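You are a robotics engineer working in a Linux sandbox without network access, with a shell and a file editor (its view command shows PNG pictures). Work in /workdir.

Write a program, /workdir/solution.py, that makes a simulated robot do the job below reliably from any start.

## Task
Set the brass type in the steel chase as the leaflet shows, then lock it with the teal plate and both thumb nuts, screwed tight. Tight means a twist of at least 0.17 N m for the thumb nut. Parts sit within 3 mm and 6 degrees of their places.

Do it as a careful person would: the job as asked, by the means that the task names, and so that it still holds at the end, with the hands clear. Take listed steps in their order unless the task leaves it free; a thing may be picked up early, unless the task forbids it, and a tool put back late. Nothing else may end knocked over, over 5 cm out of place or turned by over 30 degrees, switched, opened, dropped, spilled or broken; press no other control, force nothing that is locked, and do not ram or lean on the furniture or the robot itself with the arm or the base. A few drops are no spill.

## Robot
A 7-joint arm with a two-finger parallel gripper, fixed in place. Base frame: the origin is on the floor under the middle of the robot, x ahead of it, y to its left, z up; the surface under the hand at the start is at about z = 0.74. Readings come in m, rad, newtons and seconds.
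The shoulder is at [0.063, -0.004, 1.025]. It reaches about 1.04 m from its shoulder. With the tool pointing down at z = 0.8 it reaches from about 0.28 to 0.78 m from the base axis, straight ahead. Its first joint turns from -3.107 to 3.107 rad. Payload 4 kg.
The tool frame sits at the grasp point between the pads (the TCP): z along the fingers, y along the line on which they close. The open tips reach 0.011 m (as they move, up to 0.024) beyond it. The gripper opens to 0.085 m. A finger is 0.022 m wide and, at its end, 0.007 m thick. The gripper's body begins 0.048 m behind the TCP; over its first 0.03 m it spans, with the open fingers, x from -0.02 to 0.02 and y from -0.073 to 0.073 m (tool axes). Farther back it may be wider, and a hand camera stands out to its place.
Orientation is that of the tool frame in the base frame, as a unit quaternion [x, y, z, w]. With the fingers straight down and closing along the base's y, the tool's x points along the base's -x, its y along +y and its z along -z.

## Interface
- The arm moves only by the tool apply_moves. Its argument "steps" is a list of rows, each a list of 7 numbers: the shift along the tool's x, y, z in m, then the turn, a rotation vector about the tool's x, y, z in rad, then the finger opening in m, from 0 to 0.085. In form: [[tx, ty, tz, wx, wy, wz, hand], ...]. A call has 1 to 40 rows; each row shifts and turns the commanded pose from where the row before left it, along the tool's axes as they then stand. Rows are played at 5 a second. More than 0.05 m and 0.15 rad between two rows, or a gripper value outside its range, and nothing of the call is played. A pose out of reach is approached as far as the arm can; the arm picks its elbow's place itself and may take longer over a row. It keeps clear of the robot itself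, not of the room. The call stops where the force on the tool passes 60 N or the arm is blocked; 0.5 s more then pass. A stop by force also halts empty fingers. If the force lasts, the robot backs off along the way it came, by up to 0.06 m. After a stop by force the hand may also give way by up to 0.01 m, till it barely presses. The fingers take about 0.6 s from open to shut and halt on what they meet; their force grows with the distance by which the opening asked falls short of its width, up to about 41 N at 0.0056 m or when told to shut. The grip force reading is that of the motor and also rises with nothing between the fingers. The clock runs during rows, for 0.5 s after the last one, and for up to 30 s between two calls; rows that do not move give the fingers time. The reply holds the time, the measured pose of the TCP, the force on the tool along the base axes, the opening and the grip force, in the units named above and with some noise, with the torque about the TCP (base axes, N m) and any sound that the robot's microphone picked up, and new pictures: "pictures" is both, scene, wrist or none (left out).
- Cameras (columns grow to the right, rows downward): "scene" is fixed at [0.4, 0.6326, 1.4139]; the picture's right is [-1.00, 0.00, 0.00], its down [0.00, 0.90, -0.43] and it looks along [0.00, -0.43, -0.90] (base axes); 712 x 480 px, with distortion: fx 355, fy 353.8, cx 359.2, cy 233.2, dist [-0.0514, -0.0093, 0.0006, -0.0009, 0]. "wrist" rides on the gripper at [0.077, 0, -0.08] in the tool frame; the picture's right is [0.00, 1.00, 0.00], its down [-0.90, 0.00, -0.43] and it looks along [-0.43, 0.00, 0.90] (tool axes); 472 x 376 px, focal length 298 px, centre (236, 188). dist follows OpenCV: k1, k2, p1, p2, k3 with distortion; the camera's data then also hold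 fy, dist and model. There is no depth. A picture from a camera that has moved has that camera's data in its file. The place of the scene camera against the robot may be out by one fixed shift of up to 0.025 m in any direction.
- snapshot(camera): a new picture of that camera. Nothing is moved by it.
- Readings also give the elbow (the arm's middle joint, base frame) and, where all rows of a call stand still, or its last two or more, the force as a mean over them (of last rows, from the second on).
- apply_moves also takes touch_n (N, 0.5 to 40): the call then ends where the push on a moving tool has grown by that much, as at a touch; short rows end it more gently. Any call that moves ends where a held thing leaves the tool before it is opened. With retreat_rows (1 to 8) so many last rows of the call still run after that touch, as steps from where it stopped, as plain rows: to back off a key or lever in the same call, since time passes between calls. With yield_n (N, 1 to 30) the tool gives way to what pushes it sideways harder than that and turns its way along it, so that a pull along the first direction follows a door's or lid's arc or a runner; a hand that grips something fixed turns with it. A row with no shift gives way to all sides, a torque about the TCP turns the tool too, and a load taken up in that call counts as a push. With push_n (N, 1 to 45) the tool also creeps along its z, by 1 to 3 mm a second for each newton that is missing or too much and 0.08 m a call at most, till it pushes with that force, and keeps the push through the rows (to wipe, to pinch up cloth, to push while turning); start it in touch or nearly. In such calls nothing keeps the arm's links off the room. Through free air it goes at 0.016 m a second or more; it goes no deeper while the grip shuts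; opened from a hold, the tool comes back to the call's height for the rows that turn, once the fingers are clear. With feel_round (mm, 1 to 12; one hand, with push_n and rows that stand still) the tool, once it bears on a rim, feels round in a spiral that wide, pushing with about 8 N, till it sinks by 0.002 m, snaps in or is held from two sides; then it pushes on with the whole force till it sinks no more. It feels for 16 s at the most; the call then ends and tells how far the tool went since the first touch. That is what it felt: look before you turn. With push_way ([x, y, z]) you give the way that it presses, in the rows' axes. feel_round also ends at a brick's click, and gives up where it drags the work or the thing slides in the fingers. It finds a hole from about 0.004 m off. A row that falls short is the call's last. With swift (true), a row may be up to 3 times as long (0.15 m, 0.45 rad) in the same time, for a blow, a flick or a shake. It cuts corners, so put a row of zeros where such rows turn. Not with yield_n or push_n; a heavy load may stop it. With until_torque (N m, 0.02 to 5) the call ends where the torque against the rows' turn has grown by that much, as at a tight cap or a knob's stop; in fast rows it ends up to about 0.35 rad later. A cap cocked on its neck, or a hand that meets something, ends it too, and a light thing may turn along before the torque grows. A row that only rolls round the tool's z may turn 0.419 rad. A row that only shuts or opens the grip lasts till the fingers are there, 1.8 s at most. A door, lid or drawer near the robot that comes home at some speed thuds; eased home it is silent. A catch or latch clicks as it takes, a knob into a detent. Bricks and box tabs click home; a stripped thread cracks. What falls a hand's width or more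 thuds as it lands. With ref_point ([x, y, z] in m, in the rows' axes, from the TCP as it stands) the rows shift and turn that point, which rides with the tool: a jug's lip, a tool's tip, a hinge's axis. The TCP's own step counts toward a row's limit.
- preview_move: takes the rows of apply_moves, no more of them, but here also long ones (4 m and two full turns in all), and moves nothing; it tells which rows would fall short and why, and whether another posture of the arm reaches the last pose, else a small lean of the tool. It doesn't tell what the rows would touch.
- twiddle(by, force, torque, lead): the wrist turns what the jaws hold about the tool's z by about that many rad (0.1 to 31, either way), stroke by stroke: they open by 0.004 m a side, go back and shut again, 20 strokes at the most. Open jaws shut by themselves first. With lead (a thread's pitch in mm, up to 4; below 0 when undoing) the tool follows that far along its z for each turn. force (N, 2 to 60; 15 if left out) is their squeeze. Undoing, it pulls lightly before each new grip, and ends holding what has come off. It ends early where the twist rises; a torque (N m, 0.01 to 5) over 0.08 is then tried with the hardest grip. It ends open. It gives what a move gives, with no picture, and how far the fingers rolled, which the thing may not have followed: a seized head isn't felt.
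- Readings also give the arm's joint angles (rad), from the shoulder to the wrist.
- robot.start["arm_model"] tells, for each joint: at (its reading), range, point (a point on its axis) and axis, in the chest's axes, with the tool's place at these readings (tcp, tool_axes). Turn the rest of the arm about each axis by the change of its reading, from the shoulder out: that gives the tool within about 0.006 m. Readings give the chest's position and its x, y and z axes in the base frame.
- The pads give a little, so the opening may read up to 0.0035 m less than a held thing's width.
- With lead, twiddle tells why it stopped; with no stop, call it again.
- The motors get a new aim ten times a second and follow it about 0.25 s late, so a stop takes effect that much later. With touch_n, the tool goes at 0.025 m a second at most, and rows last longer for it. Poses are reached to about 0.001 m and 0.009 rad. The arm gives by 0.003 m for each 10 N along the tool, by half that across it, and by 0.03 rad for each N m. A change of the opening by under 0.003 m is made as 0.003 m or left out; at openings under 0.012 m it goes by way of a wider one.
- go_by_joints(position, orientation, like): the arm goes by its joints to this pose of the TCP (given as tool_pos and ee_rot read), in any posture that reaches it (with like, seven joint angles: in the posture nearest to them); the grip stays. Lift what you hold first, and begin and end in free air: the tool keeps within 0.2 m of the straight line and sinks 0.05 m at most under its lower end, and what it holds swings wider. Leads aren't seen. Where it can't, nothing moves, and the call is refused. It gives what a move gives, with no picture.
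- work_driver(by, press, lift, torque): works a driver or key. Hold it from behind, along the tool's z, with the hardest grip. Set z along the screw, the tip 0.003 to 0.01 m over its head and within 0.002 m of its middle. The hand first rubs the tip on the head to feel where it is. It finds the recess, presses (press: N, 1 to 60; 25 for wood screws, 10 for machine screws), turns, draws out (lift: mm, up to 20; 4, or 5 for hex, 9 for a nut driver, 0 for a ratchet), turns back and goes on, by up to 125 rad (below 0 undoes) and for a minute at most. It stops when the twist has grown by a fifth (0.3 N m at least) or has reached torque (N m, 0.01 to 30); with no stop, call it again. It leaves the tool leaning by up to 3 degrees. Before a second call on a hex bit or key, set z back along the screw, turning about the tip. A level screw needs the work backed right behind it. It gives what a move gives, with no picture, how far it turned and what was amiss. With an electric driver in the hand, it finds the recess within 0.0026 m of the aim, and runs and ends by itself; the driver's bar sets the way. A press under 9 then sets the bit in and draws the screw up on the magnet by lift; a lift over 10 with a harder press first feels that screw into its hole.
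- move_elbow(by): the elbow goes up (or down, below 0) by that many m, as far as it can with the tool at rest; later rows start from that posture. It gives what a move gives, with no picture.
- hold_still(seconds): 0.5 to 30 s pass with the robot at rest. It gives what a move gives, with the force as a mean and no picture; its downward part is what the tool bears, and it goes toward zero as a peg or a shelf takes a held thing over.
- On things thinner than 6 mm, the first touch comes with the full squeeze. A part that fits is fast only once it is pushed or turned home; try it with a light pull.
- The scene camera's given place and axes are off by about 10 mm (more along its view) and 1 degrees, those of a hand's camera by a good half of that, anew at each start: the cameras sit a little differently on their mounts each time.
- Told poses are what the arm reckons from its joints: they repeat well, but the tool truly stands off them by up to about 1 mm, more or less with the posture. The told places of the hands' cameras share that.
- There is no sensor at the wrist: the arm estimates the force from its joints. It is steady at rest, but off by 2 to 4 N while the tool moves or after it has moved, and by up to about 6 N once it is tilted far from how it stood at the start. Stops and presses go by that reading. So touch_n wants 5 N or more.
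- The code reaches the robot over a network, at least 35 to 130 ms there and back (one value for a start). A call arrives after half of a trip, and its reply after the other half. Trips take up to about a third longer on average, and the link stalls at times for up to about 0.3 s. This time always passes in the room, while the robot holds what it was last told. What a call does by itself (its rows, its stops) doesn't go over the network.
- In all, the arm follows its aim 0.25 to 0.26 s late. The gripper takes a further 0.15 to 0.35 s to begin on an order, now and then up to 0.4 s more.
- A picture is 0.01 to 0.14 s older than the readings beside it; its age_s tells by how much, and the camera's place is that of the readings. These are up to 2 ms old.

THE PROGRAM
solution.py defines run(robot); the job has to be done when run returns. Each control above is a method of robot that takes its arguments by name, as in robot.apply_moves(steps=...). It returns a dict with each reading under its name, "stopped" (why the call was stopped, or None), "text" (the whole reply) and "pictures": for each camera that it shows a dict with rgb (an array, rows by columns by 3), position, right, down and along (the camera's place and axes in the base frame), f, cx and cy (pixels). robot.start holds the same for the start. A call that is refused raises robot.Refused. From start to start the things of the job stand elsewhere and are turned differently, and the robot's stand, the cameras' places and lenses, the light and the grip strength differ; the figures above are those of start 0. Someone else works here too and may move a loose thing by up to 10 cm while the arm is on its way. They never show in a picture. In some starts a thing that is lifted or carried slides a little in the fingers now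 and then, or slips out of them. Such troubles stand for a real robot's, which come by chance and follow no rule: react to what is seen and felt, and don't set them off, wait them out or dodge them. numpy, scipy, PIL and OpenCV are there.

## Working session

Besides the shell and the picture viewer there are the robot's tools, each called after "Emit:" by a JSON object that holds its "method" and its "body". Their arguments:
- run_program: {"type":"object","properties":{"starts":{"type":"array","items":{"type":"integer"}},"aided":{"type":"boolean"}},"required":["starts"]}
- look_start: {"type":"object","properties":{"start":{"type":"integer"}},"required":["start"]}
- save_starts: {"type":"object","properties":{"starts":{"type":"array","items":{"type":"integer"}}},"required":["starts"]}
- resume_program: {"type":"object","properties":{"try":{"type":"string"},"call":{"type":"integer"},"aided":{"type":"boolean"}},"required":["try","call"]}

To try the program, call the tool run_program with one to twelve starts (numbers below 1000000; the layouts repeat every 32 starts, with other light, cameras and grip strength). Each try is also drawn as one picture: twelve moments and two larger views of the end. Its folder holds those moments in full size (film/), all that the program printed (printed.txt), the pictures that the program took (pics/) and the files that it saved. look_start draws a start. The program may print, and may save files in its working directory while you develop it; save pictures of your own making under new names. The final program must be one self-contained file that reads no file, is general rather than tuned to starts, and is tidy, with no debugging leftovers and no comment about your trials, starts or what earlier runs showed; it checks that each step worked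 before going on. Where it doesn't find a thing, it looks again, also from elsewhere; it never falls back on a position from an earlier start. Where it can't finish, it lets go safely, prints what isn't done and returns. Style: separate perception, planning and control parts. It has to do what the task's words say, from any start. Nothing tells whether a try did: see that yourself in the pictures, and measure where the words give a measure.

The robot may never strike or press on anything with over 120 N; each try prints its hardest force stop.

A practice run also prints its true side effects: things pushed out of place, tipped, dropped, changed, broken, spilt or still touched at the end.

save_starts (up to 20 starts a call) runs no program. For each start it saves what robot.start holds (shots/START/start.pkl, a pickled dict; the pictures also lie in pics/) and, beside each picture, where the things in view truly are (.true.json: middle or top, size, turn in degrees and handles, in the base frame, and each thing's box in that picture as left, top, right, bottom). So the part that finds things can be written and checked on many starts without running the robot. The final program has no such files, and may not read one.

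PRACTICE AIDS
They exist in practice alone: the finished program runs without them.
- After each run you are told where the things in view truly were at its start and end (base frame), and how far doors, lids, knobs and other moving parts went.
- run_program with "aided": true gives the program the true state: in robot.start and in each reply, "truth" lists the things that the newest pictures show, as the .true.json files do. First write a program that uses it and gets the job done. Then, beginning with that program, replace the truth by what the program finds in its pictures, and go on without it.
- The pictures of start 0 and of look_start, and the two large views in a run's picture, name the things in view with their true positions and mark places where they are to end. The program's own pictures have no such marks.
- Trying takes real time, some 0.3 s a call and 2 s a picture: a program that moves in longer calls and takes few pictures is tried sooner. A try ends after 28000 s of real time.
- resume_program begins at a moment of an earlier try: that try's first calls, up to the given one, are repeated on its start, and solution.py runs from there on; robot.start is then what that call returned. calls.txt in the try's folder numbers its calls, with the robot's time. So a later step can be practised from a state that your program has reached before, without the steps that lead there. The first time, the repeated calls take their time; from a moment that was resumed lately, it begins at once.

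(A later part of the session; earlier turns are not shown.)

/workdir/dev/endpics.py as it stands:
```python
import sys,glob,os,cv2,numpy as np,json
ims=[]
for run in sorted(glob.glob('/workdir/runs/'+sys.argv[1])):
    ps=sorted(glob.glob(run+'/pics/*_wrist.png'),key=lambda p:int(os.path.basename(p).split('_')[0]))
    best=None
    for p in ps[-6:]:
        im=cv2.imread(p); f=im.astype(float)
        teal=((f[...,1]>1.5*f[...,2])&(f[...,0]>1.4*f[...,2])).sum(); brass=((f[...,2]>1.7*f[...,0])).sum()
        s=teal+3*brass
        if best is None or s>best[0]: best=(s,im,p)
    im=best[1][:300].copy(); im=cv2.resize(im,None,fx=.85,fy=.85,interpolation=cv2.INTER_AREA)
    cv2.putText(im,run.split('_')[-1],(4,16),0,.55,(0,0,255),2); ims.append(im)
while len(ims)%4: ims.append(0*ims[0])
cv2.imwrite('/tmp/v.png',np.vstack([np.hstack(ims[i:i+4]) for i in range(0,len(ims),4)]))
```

Emit:
{"method": "run_program", "body": {"starts": [112,113,114,115,116,117,118,119,120,121,122,123], "aided": false}}

```text
start 112: the program ran to its end; ended at 2047 s after 856 calls; force stops 0; side effects: none; picture: runs/032_start112/film.png
truly, at the start (base frame, m): spacer block middle [0.469, -0.145, 0.756], turned 94.0 degrees; letter k die middle [0.672, 0.374, 0.752], turned 164.0 degrees; letter n die middle [0.552, 0.401, 0.758], turned -94.0 degrees; letter a die middle [0.528, 0.46, 0.758], turned -9.0 degrees; letter h die middle [0.533, 0.347, 0.758], turned -124.0 degrees; letter t die middle [0.565, 0.24, 0.748], turned -82.0 degrees; spacer block middle [0.527, -0.092, 0.756], turned 32.0 degrees; spacer block middle [0.473, -0.065, 0.756], turned 135.0 degrees; heart die middle [0.61, 0.401, 0.758], turned -96.0 degrees; letter u die middle [0.453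, 0.41, 0.755], turned 35.0 degrees; letter o die middle [0.54, 0.516, 0.75], turned 1.0 degrees; letter y die middle [0.576, 0.347, 0.758], turned -90.0 degrees; leaf die middle [0.598, 0.511, 0.752], turned -165.0 degrees; spacer block middle [0.599, -0.15, 0.756], turned -65.0 degrees; border die middle [0.549, -0.006, 0.752], turned 3.0 degrees; star die middle [0.506, 0.277, 0.758], turned 14.0 degrees
truly, at the end (base frame, m): spacer block middle [0.562, 0.087, 0.762], turned -90.0 degrees; letter k die middle [0.6, 0.18, 0.764], turned -90.0 degrees; letter n die middle [0.6, 0.16, 0.764], turned 90.0 degrees; letter a die middle [0.6, 0.141, 0.764], turned -90.0 degrees; letter h die middle [0.6, 0.121, 0.764], turned -90.0 degrees; letter t die middle [0.6, 0.102, 0.764], turned -90.0 degrees; spacer block middle [0.6, 0.087, 0.762], turned 90.0 degrees; spacer block middle [0.6, 0.196, 0.762], turned -90.0 degrees; heart die middle [0.562, 0.181, 0.764], turned -90.0 degrees; letter u die middle [0.562, 0.162, 0.764], turned -90.0 degrees; letter o die middle [0.562, 0.141, 0.764], turned -90.0 degrees; letter y die middle [0.562, 0.121, 0.764], turned -90.0 degrees; leaf die middle [0.562, 0.103, 0.764], turned -90.0 degrees; spacer block middle [0.562, 0.196, 0.762], turned 90.0 degrees; border die middle [0.524, 0.177, 0.764], turned 90.0 degrees; star die middle [0.525, 0.141, 0.764], turned -90.0 degrees
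Trouble: the T slipped out of the fingers
Trouble: the T is not where it was seen
Trouble: the U slipped out of the fingers
Trouble: the border slipped out of the fingers
The type is set and locked.

start 113: the program ran to its end; ended at 1554 s after 807 calls; force stops 0; side effects: none; picture: runs/032_start113/film.png
truly, at the start (base frame, m): spacer block middle [0.55, -0.152, 0.75], turned 37.0 degrees; letter k die middle [0.661, 0.19, 0.752], turned 5.0 degrees; letter n die middle [0.654, 0.233, 0.754], turned -16.0 degrees; letter a die middle [0.614, 0.353, 0.754], turned 140.0 degrees; letter h die middle [0.514, 0.153, 0.758], turned 146.0 degrees; letter t die middle [0.584, 0.113, 0.758], turned 125.0 degrees; spacer block middle [0.475, -0.281, 0.756], turned -111.0 degrees; spacer block middle [0.544, -0.221, 0.756], turned -68.0 degrees; heart die middle [0.61, 0.251, 0.758], turned -96.0 degrees; letter u die middle [0.446, 0.239, 0.754], turned 29.0 degrees; letter o die middle [0.521, 0.365, 0.752], turned -35.0 degrees; letter y die middle [0.552, 0.195, 0.758], turned -83.0 degrees; leaf die middle [0.514, 0.297, 0.758], turned -47.0 degrees; spacer block middle [0.489, -0.164, 0.75], turned -51.0 degrees; border die middle [0.603, -0.169, 0.756], turned 31.0 degrees; star die middle [0.497, 0.083, 0.75], turned 14.0 degrees
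truly, at the end (base frame, m): spacer block middle [0.6, 0.046, 0.762], turned 90.0 degrees; letter k die middle [0.6, 0.03, 0.764], turned -90.0 degrees; letter n die middle [0.6, 0.011, 0.764], turned 90.0 degrees; letter a die middle [0.6, -0.009, 0.764], turned -90.0 degrees; letter h die middle [0.6, -0.029, 0.764], turned -90.0 degrees; letter t die middle [0.6, -0.048, 0.764], turned -90.0 degrees; spacer block middle [0.562, -0.063, 0.762], turned 90.0 degrees; spacer block middle [0.562, 0.046, 0.762], turned 90.0 degrees; heart die middle [0.562, 0.031, 0.764], turned -90.0 degrees; letter u die middle [0.562, 0.012, 0.764], turned -90.0 degrees; letter o die middle [0.562, -0.009, 0.764], turned 90.0 degrees; letter y die middle [0.562, -0.029, 0.764], turned -90.0 degrees; leaf die middle [0.562, -0.047, 0.764], turned -90.0 degrees; spacer block middle [0.6, -0.063, 0.762], turned 90.0 degrees; border die middle [0.603, -0.169, 0.756], turned 31.0 degrees; star die middle [0.497, 0.083, 0.75], turned 14.0 degrees
Trouble: the O is not where it was seen
Trouble: the heart is not where it was seen
Trouble: the nut is not where it was seen
Trouble: the nut is not where it was seen
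Giving up: no star was found
Not in place: star, border, plate, nut, nut

start 114: the program ran to its end; ended at 1717 s after 696 calls; force stops 0; side effects: none; picture: runs/032_start114/film.png
truly, at the start (base frame, m): spacer block middle [0.425, -0.28, 0.756], turned -157.0 degrees; letter k die middle [0.578, 0.226, 0.758], turned -82.0 degrees; letter n die middle [0.502, 0.251, 0.758], turned -94.0 degrees; letter a die middle [0.523, 0.361, 0.752], turned -179.0 degrees; letter h die middle [0.473, 0.147, 0.758], turned -57.0 degrees; letter t die middle [0.417, 0.09, 0.752], turned -46.0 degrees; spacer block middle [0.508, -0.151, 0.75], turned -77.0 degrees; spacer block middle [0.508, -0.201, 0.756], turned -138.0 degrees; heart die middle [0.622, 0.24, 0.752], turned -103.0 degrees; letter u die middle [0.386, 0.155, 0.75], turned 91.0 degrees; letter o die middle [0.567, 0.297, 0.758], turned -48.0 degrees; letter y die middle [0.502, 0.195, 0.758], turned -83.0 degrees; leaf die middle [0.451, 0.352, 0.752], turned -26.0 degrees; spacer block middle [0.435, -0.193, 0.756], turned 11.0 degrees; border die middle [0.495, -0.293, 0.758], turned -15.0 degrees; star die middle [0.516, 0.152, 0.758], turned -175.0 degrees
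truly, at the end (base frame, m): spacer block middle [0.512, -0.063, 0.762], turned 90.0 degrees; letter k die middle [0.55, 0.03, 0.764], turned -90.0 degrees; letter n die middle [0.55, 0.01, 0.764], turned 90.0 degrees; letter a die middle [0.55, -0.009, 0.764], turned -90.0 degrees; letter h die middle [0.55, -0.029, 0.764], turned 90.0 degrees; letter t die middle [0.55, -0.048, 0.764], turned -90.0 degrees; spacer block middle [0.55, 0.046, 0.762], turned -90.0 degrees; spacer block middle [0.55, -0.063, 0.762], turned 90.0 degrees; heart die middle [0.512, 0.031, 0.764], turned -90.0 degrees; letter u die middle [0.512, 0.012, 0.764], turned -90.0 degrees; letter o die middle [0.512, -0.009, 0.764], turned 90.0 degrees; letter y die middle [0.512, -0.029, 0.764], turned -90.0 degrees; leaf die middle [0.512, -0.047, 0.764], turned -90.0 degrees; spacer block middle [0.512, 0.046, 0.762], turned 90.0 degrees; border die middle [0.474, 0.027, 0.764], turned 90.0 degrees; star die middle [0.474, -0.009, 0.764], turned -90.0 degrees
The type is set and locked.

start 115: the program ran to its end; ended at 1753 s after 736 calls; force stops 0; side effects: none; picture: runs/032_start115/film.png
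truly, at the start (base frame, m): spacer block middle [0.5, -0.095, 0.756], turned -25.0 degrees; letter k die middle [0.58, 0.38, 0.758], turned 44.0 degrees; letter n die middle [0.68, 0.382, 0.752], turned 172.0 degrees; letter a die middle [0.604, 0.503, 0.754], turned -43.0 degrees; letter h die middle [0.576, 0.258, 0.758], turned -83.0 degrees; letter t die middle [0.516, 0.267, 0.758], turned 1.0 degrees; spacer block middle [0.537, -0.005, 0.75], turned -116.0 degrees; spacer block middle [0.468, -0.133, 0.756], turned 146.0 degrees; heart die middle [0.639, 0.399, 0.758], turned 99.0 degrees; letter u die middle [0.665, 0.273, 0.751], turned -25.0 degrees; letter o die middle [0.61, 0.457, 0.758], turned -86.0 degrees; letter y die middle [0.541, 0.405, 0.758], turned -71.0 degrees; leaf die middle [0.553, 0.513, 0.752], turned -120.0 degrees; spacer block middle [0.476, 0.016, 0.75], turned -171.0 degrees; border die middle [0.602, -0.09, 0.758], turned -33.0 degrees; star die middle [0.505, 0.331, 0.758], turned 44.0 degrees
truly, at the end (base frame, m): spacer block middle [0.562, 0.196, 0.762], turned 90.0 degrees; letter k die middle [0.6, 0.18, 0.764], turned -90.0 degrees; letter n die middle [0.6, 0.16, 0.764], turned -90.0 degrees; letter a die middle [0.6, 0.141, 0.764], turned -90.0 degrees; letter h die middle [0.6, 0.121, 0.764], turned 90.0 degrees; letter t die middle [0.6, 0.102, 0.764], turned -90.0 degrees; spacer block middle [0.6, 0.196, 0.762], turned 90.0 degrees; spacer block middle [0.562, 0.087, 0.762], turned -90.0 degrees; heart die middle [0.562, 0.181, 0.764], turned -90.0 degrees; letter u die middle [0.562, 0.162, 0.764], turned -90.0 degrees; letter o die middle [0.562, 0.141, 0.764], turned -90.0 degrees; letter y die middle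 [0.562, 0.121, 0.764], turned -90.0 degrees; leaf die middle [0.562, 0.103, 0.764], turned -90.0 degrees; spacer block middle [0.6, 0.087, 0.762], turned -90.0 degrees; border die middle [0.524, 0.106, 0.764], turned 90.0 degrees; star die middle [0.524, 0.141, 0.764], turned -90.0 degrees
Trouble: the border has slid in the fingers
The type is set and locked.

start 116: the program ran to its end; ended at 1686 s after 686 calls; force stops 0; side effects: none; picture: runs/032_start116/film.png
truly, at the start (base frame, m): spacer block middle [0.501, -0.248, 0.756], turned -5.0 degrees; letter k die middle [0.675, 0.311, 0.752], turned -77.0 degrees; letter n die middle [0.608, 0.247, 0.758], turned 162.0 degrees; letter a die middle [0.527, 0.407, 0.752], turned 139.0 degrees; letter h die middle [0.466, 0.288, 0.758], turned -42.0 degrees; letter t die middle [0.553, 0.177, 0.758], turned -167.0 degrees; spacer block middle [0.508, -0.203, 0.756], turned -43.0 degrees; spacer block middle [0.476, -0.164, 0.756], turned -165.0 degrees; heart die middle [0.656, 0.271, 0.752], turned -27.0 degrees; letter u die middle [0.483, 0.339, 0.758], turned -176.0 degrees; letter o die middle [0.613, 0.414, 0.752], turned 87.0 degrees; letter y die middle [0.552, 0.245, 0.758], turned -83.0 degrees; leaf die middle [0.558, 0.34, 0.758], turned 172.0 degrees; spacer block middle [0.52, -0.137, 0.756], turned 102.0 degrees; border die middle [0.576, -0.167, 0.758], turned -92.0 degrees; star die middle [0.483, 0.216, 0.758], turned 7.0 degrees
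truly, at the end (base frame, m): spacer block middle [0.562, -0.013, 0.762], turned 90.0 degrees; letter k die middle [0.6, 0.08, 0.764], turned -90.0 degrees; letter n die middle [0.6, 0.06, 0.764], turned -90.0 degrees; letter a die middle [0.6, 0.04, 0.764], turned -90.0 degrees; letter h die middle [0.6, 0.02, 0.764], turned 90.0 degrees; letter t die middle [0.6, 0.002, 0.764], turned -90.0 degrees; spacer block middle [0.562, 0.096, 0.762], turned 90.0 degrees; spacer block middle [0.6, -0.013, 0.762], turned -90.0 degrees; heart die middle [0.562, 0.081, 0.764], turned -90.0 degrees; letter u die middle [0.562, 0.062, 0.764], turned -90.0 degrees; letter o die middle [0.562, 0.041, 0.764], turned -90.0 degrees; letter y die middle [0.562, 0.021, 0.764], turned -90.0 degrees; leaf die middle [0.562, 0.003, 0.764], turned -90.0 degrees; spacer block middle [0.6, 0.096, 0.762], turned -90.0 degrees; border die middle [0.524, 0.006, 0.764], turned 90.0 degrees; star die middle [0.524, 0.041, 0.764], turned -90.0 degrees
The type is set and locked.

start 117: the program ran to its end; ended at 1781 s after 719 calls; force stops 0; side effects: none; picture: runs/032_start117/film.png
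truly, at the start (base frame, m): spacer block middle [0.535, -0.002, 0.75], turned -170.0 degrees; letter k die middle [0.601, 0.339, 0.758], turned -174.0 degrees; letter n die middle [0.674, 0.35, 0.752], turned -66.0 degrees; letter a die middle [0.492, 0.495, 0.756], turned 30.0 degrees; letter h die middle [0.584, 0.269, 0.758], turned -36.0 degrees; letter t die middle [0.47, 0.231, 0.752], turned -98.0 degrees; spacer block middle [0.474, 0.023, 0.75], turned 102.0 degrees; spacer block middle [0.468, -0.116, 0.756], turned -174.0 degrees; heart die middle [0.61, 0.401, 0.758], turned -96.0 degrees; letter u die middle [0.468, 0.419, 0.758], turned -86.0 degrees; letter o die middle [0.602, 0.482, 0.758], turned -115.0 degrees; letter y die middle [0.55, 0.409, 0.758], turned 1.0 degrees; leaf die middle [0.552, 0.457, 0.758], turned 90.0 degrees; spacer block middle [0.469, 0.0, 0.75], turned -158.0 degrees; border die middle [0.578, -0.065, 0.758], turned -92.0 degrees; star die middle [0.622, 0.278, 0.758], turned 165.0 degrees
truly, at the end (base frame, m): spacer block middle [0.6, 0.196, 0.762], turned -90.0 degrees; letter k die middle [0.6, 0.18, 0.764], turned -90.0 degrees; letter n die middle [0.6, 0.16, 0.764], turned -90.0 degrees; letter a die middle [0.6, 0.141, 0.764], turned -90.0 degrees; letter h die middle [0.6, 0.121, 0.764], turned 90.0 degrees; letter t die middle [0.6, 0.102, 0.764], turned -90.0 degrees; spacer block middle [0.6, 0.087, 0.762], turned -90.0 degrees; spacer block middle [0.562, 0.196, 0.762], turned -90.0 degrees; heart die middle [0.562, 0.181, 0.764], turned -90.0 degrees; letter u die middle [0.562, 0.162, 0.764], turned -90.0 degrees; letter o die middle [0.562, 0.141, 0.764], turned -90.0 degrees; letter y die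 middle [0.562, 0.121, 0.764], turned -90.0 degrees; leaf die middle [0.562, 0.103, 0.764], turned -90.0 degrees; spacer block middle [0.562, 0.087, 0.762], turned -90.0 degrees; border die middle [0.524, 0.177, 0.764], turned 90.0 degrees; star die middle [0.524, 0.141, 0.764], turned -90.0 degrees
Trouble: the heart is not where it was seen
The type is set and locked.

start 118: the program ran to its end; ended at 1835 s after 758 calls; force stops 0; side effects: none; picture: runs/032_start118/film.png
truly, at the start (base frame, m): spacer block middle [0.507, -0.012, 0.75], turned 109.0 degrees; letter k die middle [0.632, 0.412, 0.758], turned -167.0 degrees; letter n die middle [0.592, 0.4, 0.758], turned 111.0 degrees; letter a die middle [0.499, 0.487, 0.758], turned -91.0 degrees; letter h die middle [0.468, 0.221, 0.752], turned 72.0 degrees; letter t die middle [0.513, 0.337, 0.758], turned -20.0 degrees; spacer block middle [0.522, -0.077, 0.756], turned -106.0 degrees; spacer block middle [0.47, -0.033, 0.756], turned -167.0 degrees; heart die middle [0.677, 0.405, 0.752], turned -47.0 degrees; letter u die middle [0.45, 0.359, 0.754], turned 9.0 degrees; letter o die middle [0.61, 0.457, 0.758], turned -86.0 degrees; letter y die middle [0.639, 0.362, 0.758], turned 134.0 degrees; leaf die middle [0.566, 0.501, 0.752], turned -169.0 degrees; spacer block middle [0.499, -0.145, 0.756], turned 44.0 degrees; border die middle [0.578, -0.065, 0.758], turned -92.0 degrees; star die middle [0.463, 0.282, 0.758], turned 138.0 degrees
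truly, at the end (base frame, m): spacer block middle [0.6, 0.196, 0.762], turned -90.0 degrees; letter k die middle [0.6, 0.18, 0.764], turned -90.0 degrees; letter n die middle [0.6, 0.16, 0.764], turned -90.0 degrees; letter a die middle [0.6, 0.14, 0.764], turned -90.0 degrees; letter h die middle [0.6, 0.12, 0.764], turned -90.0 degrees; letter t die middle [0.6, 0.102, 0.764], turned -90.0 degrees; spacer block middle [0.562, 0.196, 0.762], turned 90.0 degrees; spacer block middle [0.6, 0.087, 0.762], turned -90.0 degrees; heart die middle [0.562, 0.181, 0.764], turned -90.0 degrees; letter u die middle [0.562, 0.162, 0.764], turned -90.0 degrees; letter o die middle [0.562, 0.141, 0.764], turned -90.0 degrees; letter y die middle [0.562, 0.121, 0.764], turned -90.0 degrees; leaf die middle [0.562, 0.103, 0.764], turned -90.0 degrees; spacer block middle [0.561, 0.087, 0.762], turned -90.0 degrees; border die middle [0.525, 0.177, 0.764], turned 90.0 degrees; star die middle [0.524, 0.141, 0.764], turned -90.0 degrees
Trouble: the U slipped out of the fingers
Trouble: the nut slipped out of the fingers
The type is set and locked.

start 119: the program ran to its end; ended at 1994 s after 850 calls; force stops 0; side effects: none; picture: runs/032_start119/film.png
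truly, at the start (base frame, m): spacer block middle [0.51, -0.097, 0.756], turned 94.0 degrees; letter k die middle [0.608, 0.295, 0.752], turned 81.0 degrees; letter n die middle [0.502, 0.351, 0.758], turned -94.0 degrees; letter a die middle [0.562, 0.394, 0.758], turned 23.0 degrees; letter h die middle [0.461, 0.312, 0.758], turned 47.0 degrees; letter t die middle [0.515, 0.275, 0.758], turned -90.0 degrees; spacer block middle [0.42, -0.027, 0.75], turned 84.0 degrees; spacer block middle [0.476, -0.079, 0.756], turned 26.0 degrees; heart die middle [0.56, 0.351, 0.758], turned -96.0 degrees; letter u die middle [0.386, 0.21, 0.75], turned 93.0 degrees; letter o die middle [0.522, 0.467, 0.752], turned 37.0 degrees; letter y die middle [0.602, 0.334, 0.752], turned 1.0 degrees; leaf die middle [0.505, 0.426, 0.758], turned -73.0 degrees; spacer block middle [0.521, -0.056, 0.75], turned -155.0 degrees; border die middle [0.538, -0.194, 0.758], turned 29.0 degrees; star die middle [0.453, 0.221, 0.758], turned 105.0 degrees
truly, at the end (base frame, m): spacer block middle [0.512, 0.037, 0.762], turned -90.0 degrees; letter k die middle [0.55, 0.13, 0.764], turned -90.0 degrees; letter n die middle [0.55, 0.11, 0.764], turned 90.0 degrees; letter a die middle [0.55, 0.091, 0.764], turned -90.0 degrees; letter h die middle [0.55, 0.071, 0.764], turned 90.0 degrees; letter t die middle [0.549, 0.052, 0.764], turned -90.0 degrees; spacer block middle [0.55, 0.037, 0.762], turned -90.0 degrees; spacer block middle [0.512, 0.146, 0.762], turned 90.0 degrees; heart die middle [0.512, 0.131, 0.764], turned -90.0 degrees; letter u die middle [0.512, 0.112, 0.764], turned -90.0 degrees; letter o die middle [0.512, 0.091, 0.764], turned 90.0 degrees; letter y die middle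 [0.512, 0.071, 0.764], turned -90.0 degrees; leaf die middle [0.512, 0.053, 0.764], turned -90.0 degrees; spacer block middle [0.55, 0.146, 0.762], turned -90.0 degrees; border die middle [0.474, 0.127, 0.764], turned -90.0 degrees; star die middle [0.475, 0.091, 0.764], turned -90.0 degrees
Trouble: the U is not where it was seen
Trouble: the U slipped out of the fingers
Trouble: the spacer slipped out of the fingers
Trouble: the border slipped out of the fingers
Trouble: the border slipped out of the fingers
The type is set and locked.

start 120: the program ran to its end; ended at 1709 s after 714 calls; force stops 0; side effects: none; picture: runs/032_start120/film.png
truly, at the start (base frame, m): spacer block middle [0.524, -0.092, 0.756], turned -95.0 degrees; letter k die middle [0.665, 0.386, 0.752], turned -123.0 degrees; letter n die middle [0.571, 0.367, 0.758], turned 17.0 degrees; letter a die middle [0.593, 0.497, 0.755], turned -135.0 degrees; letter h die middle [0.494, 0.345, 0.758], turned 86.0 degrees; letter t die middle [0.468, 0.292, 0.758], turned 127.0 degrees; spacer block middle [0.599, -0.136, 0.756], turned -11.0 degrees; spacer block middle [0.488, -0.071, 0.756], turned -118.0 degrees; heart die middle [0.665, 0.342, 0.748], turned -173.0 degrees; letter u die middle [0.384, 0.416, 0.752], turned 37.0 degrees; letter o die middle [0.595, 0.438, 0.758], turned -72.0 degrees; letter y die middle [0.624, 0.388, 0.758], turned 179.0 degrees; leaf die middle [0.544, 0.479, 0.758], turned 12.0 degrees; spacer block middle [0.469, 0.014, 0.75], turned -24.0 degrees; border die middle [0.609, -0.061, 0.758], turned -17.0 degrees; star die middle [0.478, 0.241, 0.752], turned -4.0 degrees
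truly, at the end (base frame, m): spacer block middle [0.562, 0.196, 0.762], turned 90.0 degrees; letter k die middle [0.6, 0.18, 0.764], turned -90.0 degrees; letter n die middle [0.6, 0.16, 0.764], turned 90.0 degrees; letter a die middle [0.6, 0.141, 0.764], turned -90.0 degrees; letter h die middle [0.6, 0.121, 0.764], turned -90.0 degrees; letter t die middle [0.6, 0.102, 0.764], turned -90.0 degrees; spacer block middle [0.562, 0.087, 0.762], turned 90.0 degrees; spacer block middle [0.6, 0.087, 0.762], turned 90.0 degrees; heart die middle [0.562, 0.181, 0.764], turned -90.0 degrees; letter u die middle [0.562, 0.162, 0.764], turned -90.0 degrees; letter o die middle [0.562, 0.141, 0.764], turned 90.0 degrees; letter y die middle [0.562, 0.121, 0.764], turned -90.0 degrees; leaf die middle [0.562, 0.103, 0.764], turned -90.0 degrees; spacer block middle [0.6, 0.196, 0.762], turned 90.0 degrees; border die middle [0.524, 0.177, 0.764], turned 90.0 degrees; star die middle [0.524, 0.141, 0.764], turned -90.0 degrees
The type is set and locked.

start 121: the program ran to its end; ended at 1688 s after 704 calls; force stops 0; side effects: none; picture: runs/032_start121/film.png
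truly, at the start (base frame, m): spacer block middle [0.524, -0.242, 0.756], turned -95.0 degrees; letter k die middle [0.634, 0.211, 0.758], turned 85.0 degrees; letter n die middle [0.591, 0.213, 0.758], turned 88.0 degrees; letter a die middle [0.545, 0.358, 0.752], turned 152.0 degrees; letter h die middle [0.482, 0.18, 0.758], turned 49.0 degrees; letter t die middle [0.611, 0.091, 0.752], turned 119.0 degrees; spacer block middle [0.581, -0.164, 0.75], turned 92.0 degrees; spacer block middle [0.622, -0.295, 0.756], turned 110.0 degrees; heart die middle [0.682, 0.193, 0.752], turned 76.0 degrees; letter u die middle [0.446, 0.245, 0.754], turned -128.0 degrees; letter o die middle [0.611, 0.352, 0.754], turned 64.0 degrees; letter y die middle [0.571, 0.252, 0.758], turned -36.0 degrees; leaf die middle [0.515, 0.297, 0.758], turned -58.0 degrees; spacer block middle [0.472, -0.195, 0.756], turned -92.0 degrees; border die middle [0.578, -0.215, 0.758], turned -92.0 degrees; star die middle [0.473, 0.114, 0.758], turned -19.0 degrees
truly, at the end (base frame, m): spacer block middle [0.562, 0.046, 0.762], turned 90.0 degrees; letter k die middle [0.6, 0.03, 0.764], turned -90.0 degrees; letter n die middle [0.6, 0.01, 0.764], turned -90.0 degrees; letter a die middle [0.599, -0.009, 0.764], turned -90.0 degrees; letter h die middle [0.599, -0.029, 0.764], turned 90.0 degrees; letter t die middle [0.6, -0.048, 0.764], turned -90.0 degrees; spacer block middle [0.6, 0.046, 0.762], turned -90.0 degrees; spacer block middle [0.562, -0.063, 0.762], turned -90.0 degrees; heart die middle [0.562, 0.031, 0.764], turned -90.0 degrees; letter u die middle [0.562, 0.012, 0.764], turned -90.0 degrees; letter o die middle [0.562, -0.009, 0.764], turned 90.0 degrees; letter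 y die middle [0.562, -0.029, 0.764], turned -90.0 degrees; leaf die middle [0.562, -0.047, 0.764], turned -90.0 degrees; spacer block middle [0.6, -0.063, 0.762], turned 90.0 degrees; border die middle [0.524, 0.027, 0.764], turned 90.0 degrees; star die middle [0.524, -0.009, 0.764], turned -90.0 degrees
Trouble: the O is not where it was seen
The type is set and locked.

start 122: the program ran to its end; ended at 1970 s after 848 calls; force stops 0; side effects: none; picture: runs/032_start122/film.png
truly, at the start (base frame, m): spacer block middle [0.567, -0.061, 0.75], turned -160.0 degrees; letter k die middle [0.732, 0.326, 0.752], turned 33.0 degrees; letter n die middle [0.603, 0.307, 0.758], turned -124.0 degrees; letter a die middle [0.544, 0.407, 0.758], turned -93.0 degrees; letter h die middle [0.513, 0.304, 0.758], turned 71.0 degrees; letter t die middle [0.605, 0.186, 0.75], turned -13.0 degrees; spacer block middle [0.523, -0.023, 0.75], turned 10.0 degrees; spacer block middle [0.595, -0.182, 0.756], turned -21.0 degrees; heart die middle [0.66, 0.351, 0.758], turned -96.0 degrees; letter u die middle [0.495, 0.191, 0.75], turned 140.0 degrees; letter o die middle [0.595, 0.391, 0.758], turned 42.0 degrees; letter y die middle [0.712, 0.365, 0.752], turned 85.0 degrees; leaf die middle [0.672, 0.467, 0.752], turned -45.0 degrees; spacer block middle [0.522, -0.095, 0.756], turned -92.0 degrees; border die middle [0.66, -0.073, 0.757], turned 40.0 degrees; star die middle [0.563, 0.241, 0.758], turned 149.0 degrees
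truly, at the end (base frame, m): spacer block middle [0.65, 0.037, 0.762], turned -90.0 degrees; letter k die middle [0.65, 0.13, 0.764], turned -90.0 degrees; letter n die middle [0.65, 0.11, 0.764], turned -90.0 degrees; letter a die middle [0.65, 0.091, 0.764], turned -90.0 degrees; letter h die middle [0.65, 0.071, 0.764], turned 90.0 degrees; letter t die middle [0.65, 0.052, 0.764], turned -90.0 degrees; spacer block middle [0.65, 0.146, 0.762], turned 90.0 degrees; spacer block middle [0.612, 0.037, 0.762], turned 90.0 degrees; heart die middle [0.612, 0.131, 0.764], turned -90.0 degrees; letter u die middle [0.612, 0.112, 0.764], turned -90.0 degrees; letter o die middle [0.612, 0.091, 0.764], turned 90.0 degrees; letter y die middle [0.612, 0.071, 0.764], turned -90.0 degrees; leaf die middle [0.612, 0.053, 0.764], turned -90.0 degrees; spacer block middle [0.612, 0.146, 0.762], turned 90.0 degrees; border die middle [0.574, 0.056, 0.764], turned 90.0 degrees; star die middle [0.575, 0.091, 0.764], turned -90.0 degrees
Trouble: the heart is not where it was seen
The type is set and locked.

start 123: the program ran to its end; ended at 3817 s after 1552 calls; force stops 0; side effects: none; picture: runs/032_start123/film.png
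truly, at the start (base frame, m): spacer block middle [0.508, 0.04, 0.75], turned 170.0 degrees; letter k die middle [0.61, 0.395, 0.758], turned 0.0 degrees; letter n die middle [0.595, 0.437, 0.758], turned -32.0 degrees; letter a die middle [0.622, 0.559, 0.752], turned 113.0 degrees; letter h die middle [0.564, 0.383, 0.758], turned -127.0 degrees; letter t die middle [0.479, 0.404, 0.758], turned 89.0 degrees; spacer block middle [0.544, 0.019, 0.756], turned -99.0 degrees; spacer block middle [0.484, -0.066, 0.756], turned 74.0 degrees; heart die middle [0.687, 0.446, 0.752], turned 124.0 degrees; letter u die middle [0.449, 0.339, 0.755], turned 116.0 degrees; letter o die middle [0.569, 0.511, 0.758], turned -180.0 degrees; letter y die middle [0.683, 0.392, 0.752], turned 44.0 degrees; leaf die middle [0.501, 0.514, 0.758], turned -20.0 degrees; spacer block middle [0.499, -0.101, 0.756], turned -159.0 degrees; border die middle [0.589, 0.007, 0.758], turned -101.0 degrees; star die middle [0.558, 0.31, 0.758], turned 30.0 degrees
truly, at the end (base frame, m): spacer block middle [0.592, -0.025, 0.756], turned 140.0 degrees; letter k die middle [0.59, 0.214, 0.764], turned -91.0 degrees; letter n die middle [0.589, 0.195, 0.764], turned 89.0 degrees; letter a die middle [0.589, 0.175, 0.764], turned -91.0 degrees; letter h die middle [0.588, 0.155, 0.764], turned -91.0 degrees; letter t die middle [0.588, 0.137, 0.764], turned -92.0 degrees; spacer block middle [0.496, 0.348, 0.756], turned -140.0 degrees; spacer block middle [0.587, 0.121, 0.762], turned -92.0 degrees; heart die middle [0.552, 0.217, 0.764], turned -91.0 degrees; letter u die middle [0.552, 0.198, 0.764], turned -92.0 degrees; letter o die middle [0.551, 0.177, 0.764], turned 88.0 degrees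; letter y die middle [0.551, 0.157, 0.764], turned -92.0 degrees; leaf die middle [0.55, 0.139, 0.764], turned -92.0 degrees; spacer block middle [0.552, 0.232, 0.762], turned -91.0 degrees; border die middle [0.515, 0.214, 0.764], turned 88.0 degrees; star die middle [0.514, 0.178, 0.764], turned -92.0 degrees
Trouble: the N is not where it was seen
Trouble: the nut has left its stud
Trouble: the nut slipped out of the fingers
Trouble: the border is not where it was seen
Trouble: the nut slipped out of the fingers
Trouble: the spacer is not where it was seen
Trouble: the fingers did not shut on the spacer
Trouble: the fingers did not shut on the spacer
Trouble: the fingers did not shut on the spacer
Trouble: the part does not enter its channel
Trouble: the part does not enter its channel
Trouble: the part does not enter its channel
Trouble: the part does not enter its channel
Trouble: the part does not enter its channel
Trouble: the part does not enter its channel
Trouble: the part does not enter its channel
Trouble: the chase is not as it was seen
Trouble: the fingers met something on their way to the spacer
Trouble: the part does not enter its channel
Trouble: the part does not enter its channel
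Giving up: the spacer would not go into its place
Not in place: spacer, K, N, A, H, T, spacer, spacer, heart, U, O, Y, leaf, spacer, border, star, border, nut, nut
```

```bash
cd /workdir/dev; python3 endpics.py '032_*'; ls ../runs/032_start113 ../runs/032_start113/pics | head -20; ls ../runs/032_start113/pics | wc -l; tail -3 ../runs/032_start113/calls.txt | cut -c1-250; sed -n 330,659p ../src/e_parts.py
```

```text
../runs/032_start113:
calls.txt
film
film.png
pics
printed.txt
solution.py

../runs/032_start113/pics:
000_scene.json
000_scene.png
000_wrist.json
000_wrist.png
003_wrist.json
003_wrist.png
005_wrist.json
005_wrist.png
008_wrist.json
008_wrist.png
011_wrist.json
546
805 1549.3 s apply_moves
806 1550.9 s apply_moves
807 1554.0 s apply_moves
    is_better = nut.score > 1.05 * die.score and agreement_of(nut, evidence) > agreement_of(die, evidence) + 0.25
    return nut if is_better else None


def best_guess(spot, rests, evidence, bench):
    """The die or spacer that best explains the pictures round a spot, if it lies about as one of the rests; or None."""
    guesses = sorted(((*rough_poses(kind, rest, spot, evidence, bench), kind) for kind, rest in rests),
                     key=lambda guess: -guess[0])
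    fits = []
    for score, T, kind in guesses[:7]:
        if score > max(0.5 * guesses[0][0], 0):
            spread = freely(0.012 * max(kind.size) ** 0.4, 0.003 / max(kind.size))
            spread[3:5] = 0.003 / min(kind.size[:2])
            fits.append((kind, *climb(lambda Rs, ps: skin_scores(kind.coarse_skin, Rs, ps, evidence)[0], T, spread)))
    parts = []
    fits = sorted(((score - doubt_of(kind, T, evidence), kind, T) for kind, T, score in fits), key=lambda fit: -fit[0])
    likely = [fit for fit in fits[:4] if fit[0] >= fits[0][0] - 0.4 * abs(fits[0][0])]
    likely += [fit for fit in fits[len(likely):] if fit[1].name == "border" and fit[2][2, 2] > 0.8]
    for score, kind, T in likely:
        part = read_die(kind, T, evidence) if kind.glyph else None
        if part is None:
            T, score, _ = polish(kind, T, evidence, freely(MM, 0.05))
            part = Part(kind, T, score, known=not kind.glyph)
        parts.append(part)
    return max(parts, key=lambda part: merit(part, evidence), default=None)


def identify(spot, evidence, bench):
    """The die, spacer or nut that best explains the pictures round a spot, or None."""
    kinds = [KINDS[name] for name in ("K", "border", "spacer")]
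    best = best_guess(spot, [(kind, rest) for kind in kinds for rest in kind.rests], evidence, bench)
    if best is None:
        return read_nut(spot, evidence, bench)
    if bench.is_on_chase(best.p):
        wedged = best_guess(best.p, [(kind, rest) for kind in kinds for rest in kind.edge_rests], evidence, bench)
        best = max(best, wedged or best, key=lambda part: merit(part, evidence))
    if best.known:
        return best
    nut = read_nut(best.p, evidence, bench)
    if nut is not None and agreement_of(nut, evidence) > agreement_of(best, evidence) - 0.1:
        return nut
    best = find_face(best, evidence)
    return best if best.known else nut_on_rim(best, evidence, bench) or best


def settle(part, evidence, bench):
    """Sharpen a part's pose, and lay it exactly flat if it rests on one of its faces."""
    views = [e.view for e in evidence]
    part = part.fit(views, freely(2 * MM, 0.1), reaches=(4, 3, 2, 2))[0]
    flat = part.at(squared_to(part.T, UP))
    sway = abs(part.corners - flat.corners)[:, 2].max()
    grounds = np.unique(bench.ground(np.vstack([part.corners, part.p])))
    bottom = flat.corners[:, 2].min()
    ground = grounds[abs(grounds - bottom).argmin()]
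    doubt = 1 if part.known else 2
    if sway > (3 if len(grounds) == 1 else 1.2) * MM * doubt or abs(ground - bottom) > 2.5 * MM * doubt:
        return part
    flat.T[2, 3] += ground - bottom
    flat.flat = True
    return flat.fit(views, levelly(2 * MM, 0.1), reaches=(3, 2))[0]


def agreement_of(part, evidence, covers=()):
    """How well the part's outline, where no cover hides it, is filled with its colours: from -1 to 1."""
    skin, sums = part.kind.fine_skin, np.zeros((2, 1))
    for e in evidence:
        clear = ~hidden(carry(part.T, skin[0]), e.view.eye, covers)
        sums += skin_scores([column[clear] for column in skin], part.T[None, :3, :3], part.p[None], [e])
    return float(sums[0, 0] / (sums[1, 0] + 1e-9))


def nearest_evidence(evidence, point, count=6):
    seeing = [e for e in evidence if e.view.sees(point, 5)]
    return sorted(seeing, key=lambda e: np.linalg.norm(e.view.eye - point))[:count]


def from_above(maps, pixels):
    """The mean of the views' maps, each a value and a weight, on a grid."""
    sums = sum(sample(m, p, border=cv2.BORDER_CONSTANT) for m, p in zip(maps, pixels))
    return sums[..., 0] / (sums[..., 1] + 0.3)


def read_plate(T, evidence, bench):
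    """The plate near a pose, turned so that its holes are where the pictures show them, and how well it fits."""
    kind = KINDS["plate"]
    T, score, _ = polish(kind, T, evidence, freely(4 * MM, 0.06), 10)
    holes = [(HOLE_X + dx * MM, s * STUD_Y + dy * MM, kind.half[2])
             for s in (-1, 1) for dx in (-2, 0, 2) for dy in (-2, 0, 2)]

    def tealness(side):
        return sum(sample(e.layer(e.view.agreement[TEAL] - 1)[..., 0], e.view.project(carry(side.T, holes))[None]).sum()
                   for e in evidence)

    part = settle(min((Part(kind, T @ pose(rot_z(a)), score) for a in (0, np.pi)), key=tealness), evidence, bench)
    return part, part.fit([e.view for e in evidence], freely(0.3 * MM, 0.005), reaches=(2,))[1]


def leaning_plates(T, evidence):
    """The best few poses for a plate that leans on something or lies on top of it, near pose T."""
    skin = KINDS["plate"].coarse_skin
    starts = [T @ pose(rot_x(tip) @ rot_y(lean), height * UP) for height in (0.008, 0.025)
              for tip, lean in ((0, 0), (0.25, 0), (-0.25, 0), (0, 0.5), (0, -0.5), (0, 1.0), (0, -1.0))]
    fits = [climb(lambda Rs, ps: skin_scores(skin, Rs, ps, evidence)[0], start, freely(7 * MM, 0.15), 10)
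            for start in starts]
    return [T for T, _ in sorted(fits, key=lambda fit: -fit[1])[:3]]


def find_plate(evidence, bench, around=None, radius=0.0):
    """The plate, or None."""
    grid = bench.grid(2 * MM, bench.table + 0.013, around, radius + 0.07)
    teal = from_above([e.layer(e.view.agreement[TEAL]) for e in evidence], [e.view.project(grid) for e in evidence])
    _, labels, stats, _ = cv2.connectedComponentsWithStats((teal > 0.2).astype(np.uint8))
    for label in 1 + np.nonzero((stats[1:, cv2.CC_STAT_AREA] > 300) & (stats[1:, cv2.CC_STAT_AREA] < 2600))[0]:
        middle, size, degrees = cv2.minAreaRect(grid[labels == label][:, :2] / np.float32(MM))
        spot = np.array([middle[0] * MM, middle[1] * MM, bench.table + 0.008])
        near = nearest_evidence(evidence, spot)
        if not near or around is not None and distance_across(spot, around) > radius:
            continue
        T = pose(rot_z(np.radians(degrees + 90 * (size[0] > size[1]))), spot)
        fits = [read_plate(T, near, bench)]
        if fits[0][1] < 0.8:
            fits += [read_plate(start, near, bench) for start in leaning_plates(T, near)]
        part, share = max(fits, key=lambda fit: fit[1])
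        if share > 0.3 and agreement_of(part, near) > 0.5:
            return part
    return None


def too_big(partness):
    """Where a map from above shows patches that have the parts' colours but are far larger than they."""
    def cores(mask, width):
        return cv2.morphologyEx(mask.astype(np.uint8), cv2.MORPH_OPEN, np.ones((width, width)), borderValue=0)

    _, patches = cv2.connectedComponents((partness > 0.1).astype(np.uint8))
    large = np.isin(patches, patches[cores(partness > 0.1, 25) > 0])
    return cv2.dilate(cores(partness > -0.3, 31) | large, np.ones((9, 9)))


def find_parts(views, bench, loose, fitted, around=None, radius=0.0):
    """The parts that the views show besides the known loose and fitted ones, all over the bench or round a point."""
    evidence = [Evidence(view, bench) for view in views]
    for e, part in itertools.product(evidence, loose + fitted):
        e.account_for(part)
    parts = []

    def take(part):
        parts.append(part)
        for e in evidence:
            e.account_for(part)

    plate = find_plate(evidence, bench, around, radius)
    if plate is not None:
        take(plate)
    bench = copy.copy(bench)
    bench.boards = bench.boards + [part.box for part in loose + fitted + parts if part.kind.name == "plate"]
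    grid = bench.grid(2 * MM, bench.table + 0.014, around, radius + 0.08)
    grid[..., 2] = np.maximum(grid[..., 2], bench.ground(grid) + 0.008)
    pixels = [e.view.project(grid).astype(np.float32) for e in evidence]

    def partness():
        return cv2.GaussianBlur(from_above([e.partness() for e in evidence], pixels), (0, 0), 1.5)

    untried = 1 - too_big(partness())
    if around is not None:
        untried[np.linalg.norm(grid[..., :2] - around[:2], axis=-1) > radius] = 0
    for _ in range(45):
        _, strength, _, (i, j) = cv2.minMaxLoc(partness() * untried)
        if strength < 0.2:
            break
        cv2.circle(untried, (i, j), 4, 0, -1)
        near = nearest_evidence(evidence, grid[j, i])
        part = identify(grid[j, i].astype(float), near, bench) if len(near) > 1 else None
        if part is None or any(part.is_double_of(other) for other in loose + fitted + parts):
            continue
        if agreement_of(part, near) > (0.2 if part.known and part.kind.material == BRASS else 0.45):
            take(settle(part, near, bench))
    return parts


def covers_near(part, others, bench):
    """The boxes that may hide some of a part."""
    return [other.box for other in others if np.linalg.norm(other.p - part.p) < 0.1] + chase_boxes(bench.chase)[1:]


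def along_channel(spacer, views, bench, others, slack):
    """A spacer where it is meant to be, unless the pictures clearly show it some way short of that."""
    evidence, covers = [Evidence(view, bench) for view in views], covers_near(spacer, others, bench)

    def support(guess):
        seen, share = guess.fit(views, slack, covers=covers, reaches=(6, 4, 3, 2))
        return share + agreement_of(seen, evidence, covers) + 0.2 * (guess is spacer)

    return max([spacer] + [spacer.at(spacer.T @ shift(x=short * MM)) for short in (4, 8)], key=support)


def confirm(part, views, bench, others, slack, axes=np.eye(3), least_share=0.35):
    """The part as fresh pictures show it near where it is thought to be, or None if it is not there."""
    evidence = [Evidence(view, bench) for view in views]
    if not part.known:
        return part if agreement_of(part, evidence) > 0.3 else None
    covers = covers_near(part, others, bench)
    seen, share = part.fit(views, slack, covers=covers, reaches=(6, 4, 3, 2), axes=axes)
    match = GlyphMatch(part.kind, seen.T, evidence) if part.kind.glyph else None
    if match and match.terms:
        good = match(seen.T[None, :3, :3], seen.p[None])[0] > 0.65
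    else:
        good = share > least_share and agreement_of(seen, evidence, covers) > 0.2
    if good and len(views) == 1:
        step = doubt_distance(seen.p - part.p, views[0].eye - part.p, slack, axes)
        seen = seen.at(pose(seen.T[:3, :3], part.p + step))
    return seen if good else None


def doubt_distance(step, ray, slack, axes):
    """The likeliest true shift for one seen in a single picture, which tells little along its ray."""
    along = np.outer(ray, ray) / (ray @ ray)
    sureness = (np.eye(3) - along) / (0.15 * MM) ** 2 + along / (2 * MM) ** 2
    return np.linalg.solve(sureness + axes @ np.diag(slack[:3] ** -2.0) @ axes.T, sureness @ step)


class World:
    """The bench, the loose parts on it and the state of the places in the chase, by their numbers.

    doubted are places that want a close look, pushed_home those in which the hand has let go of a part,
    started the nuts that stand on their studs but are not tight.
    """

    def __init__(self, bench):
        self.bench = bench
        self.loose = []
        self.filled, self.doubted, self.pushed_home, self.started = set(), set(), set(), {}
        self.setbacks = []

    @property
    def chase(self):
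        return self.bench.chase

    def open_places(self):
        return [number for number in range(len(PLACES)) if number not in self.filled]

    def in_place(self, number):
        kind, T = PLACES[number]
        return Part(kind, self.chase @ T)

    def fitted(self):
        return [self.in_place(number) for number in sorted(self.filled)] + list(self.started.values())

    def parts(self, without=None):
        return [part for part in self.loose if part is not without] + self.fitted()

    def part_at(self, point, radius):
        near = [part for part in self.loose if distance_across(part.p, point) < radius]
        return min(near, key=lambda part: distance_across(part.p, point), default=None)

    def setbacks_near(self, T):
        """How often something has failed at about this tool pose."""
        return sum(np.linalg.norm(T[:3, 3] - failed[:3, 3]) < 0.012 and np.trace(T[:3, :3].T @ failed[:3, :3]) > 2.9
                   for failed in self.setbacks)

    def sits_in(self, part, number):
        """Whether a part stands as it should in a place."""
        errors = inverse(self.in_place(number).T) @ np.array(part.poses())
        slack = PLACE_SLACK if number < PLATE else STUD_SLACK
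        return any(np.all(abs(error[:3, 3]) < slack) and np.linalg.norm(turn_vector(error[:3, :3])) < PLACE_TURN
                   for error in errors)

    def is_locked(self, number):
        """Whether a filled place is held fast by the parts that were fitted after it."""
        later = NUTS if number == PLATE else [PLATE] if number < PLATE else []
        return number in self.filled and any(other in self.filled or other in self.started for other in later)

    def check_place(self, number, views):
        """Take in what the views show of a place. What the hand has not set may be wedged, and is judged strictly."""
        home = self.in_place(number)
        is_strict = number < PLATE and number not in self.filled | self.pushed_home
        others = [part for part in self.fitted() if not part.is_double_of(home)]
        slack = levelly(2 * MM, 0.05) if len(views) == 1 else freely(MM, 0.015)
        if number in NUTS:
            guesses = [home.at(shift(z=height * MM) @ home.T) for height in (0, 3, 6)]
            home = max((guess.fit(views, slack) for guess in guesses), key=lambda fit: fit[1])[0]
        elif home.kind.name == "spacer":
            home = along_channel(home, views, self.bench, others, slack)
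        seen = confirm(home, views, self.bench, others, slack, least_share=0.7 if is_strict else 0.35)
        good = seen is not None and self.sits_in(seen, number)
        self.started.pop(number, None)
        if number in self.filled and not good:
            self.filled.remove(number)
            self.doubted.add(number)
        if number in NUTS and number not in self.filled and seen is not None:
            self.started[number] = seen
        elif good:
            self.filled.add(number)

    def update(self, views, around=None, radius=0.0):
        """Replace what was known round a point, or all over the bench, by what the views show."""
        def is_near(point):
            return around is None or distance_across(point, around) <= radius

        numbers = [number for number in range(len(PLACES)) if is_near(self.in_place(number).p)]
        if numbers and PLATE not in self.filled | self.doubted:
            self.refit_chase([view for view in views if view.sees(self.bench.middle, -100)], levelly(MM, 0.01))
        for number in numbers:
            seeing = [view for view in views if view.sees(self.in_place(number).p)]
            if len(seeing) > 1 and not self.is_locked(number):
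                self.check_place(number, seeing)
        stay = [part for part in self.loose
                if not is_near(part.p) and not any(part.is_double_of(other) for other in self.fitted())]
        found = find_parts(views, self.bench, stay, self.fitted(), around, radius)
        before, self.loose = self.loose, stay + found
        for part in found:
            part.handled = max((old.handled for old in before if distance_across(old.p, part.p) < 0.012), default=0)
            if part.kind.name == "nut":
                part.T = same_way_up(part, before)
            if part.kind.name == "spacer":
                covers = [other.box for other in self.parts(part)] + chase_boxes(self.chase)
                part.T = by_grain(part, views if part.handled < 3 else [], covers)

    def refit_chase(self, views, slack, held=()):
        """Move the chase onto its edges in fresh pictures. Returns whether they were found."""
        if not views:
            return False
        covers = [(part.T, part.kind.half + 1.5 * MM) for part in [*self.parts(), *held]]
        middle = shift(*CHASE_MIDDLE)
        points, ways, numbers = CHASE_EDGES
        blocks = [np.array(block) - CHASE_MIDDLE for block in CHASE_BLOCKS]
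        T, share = fit_edges(views, self.chase @ middle, (points - CHASE_MIDDLE, ways, numbers), blocks,
                             slack, covers, (6, 4, 3, 2, 2))
        if share > 0.5:
            self.bench.chase = T @ inverse(middle)
        return share > 0.5
```

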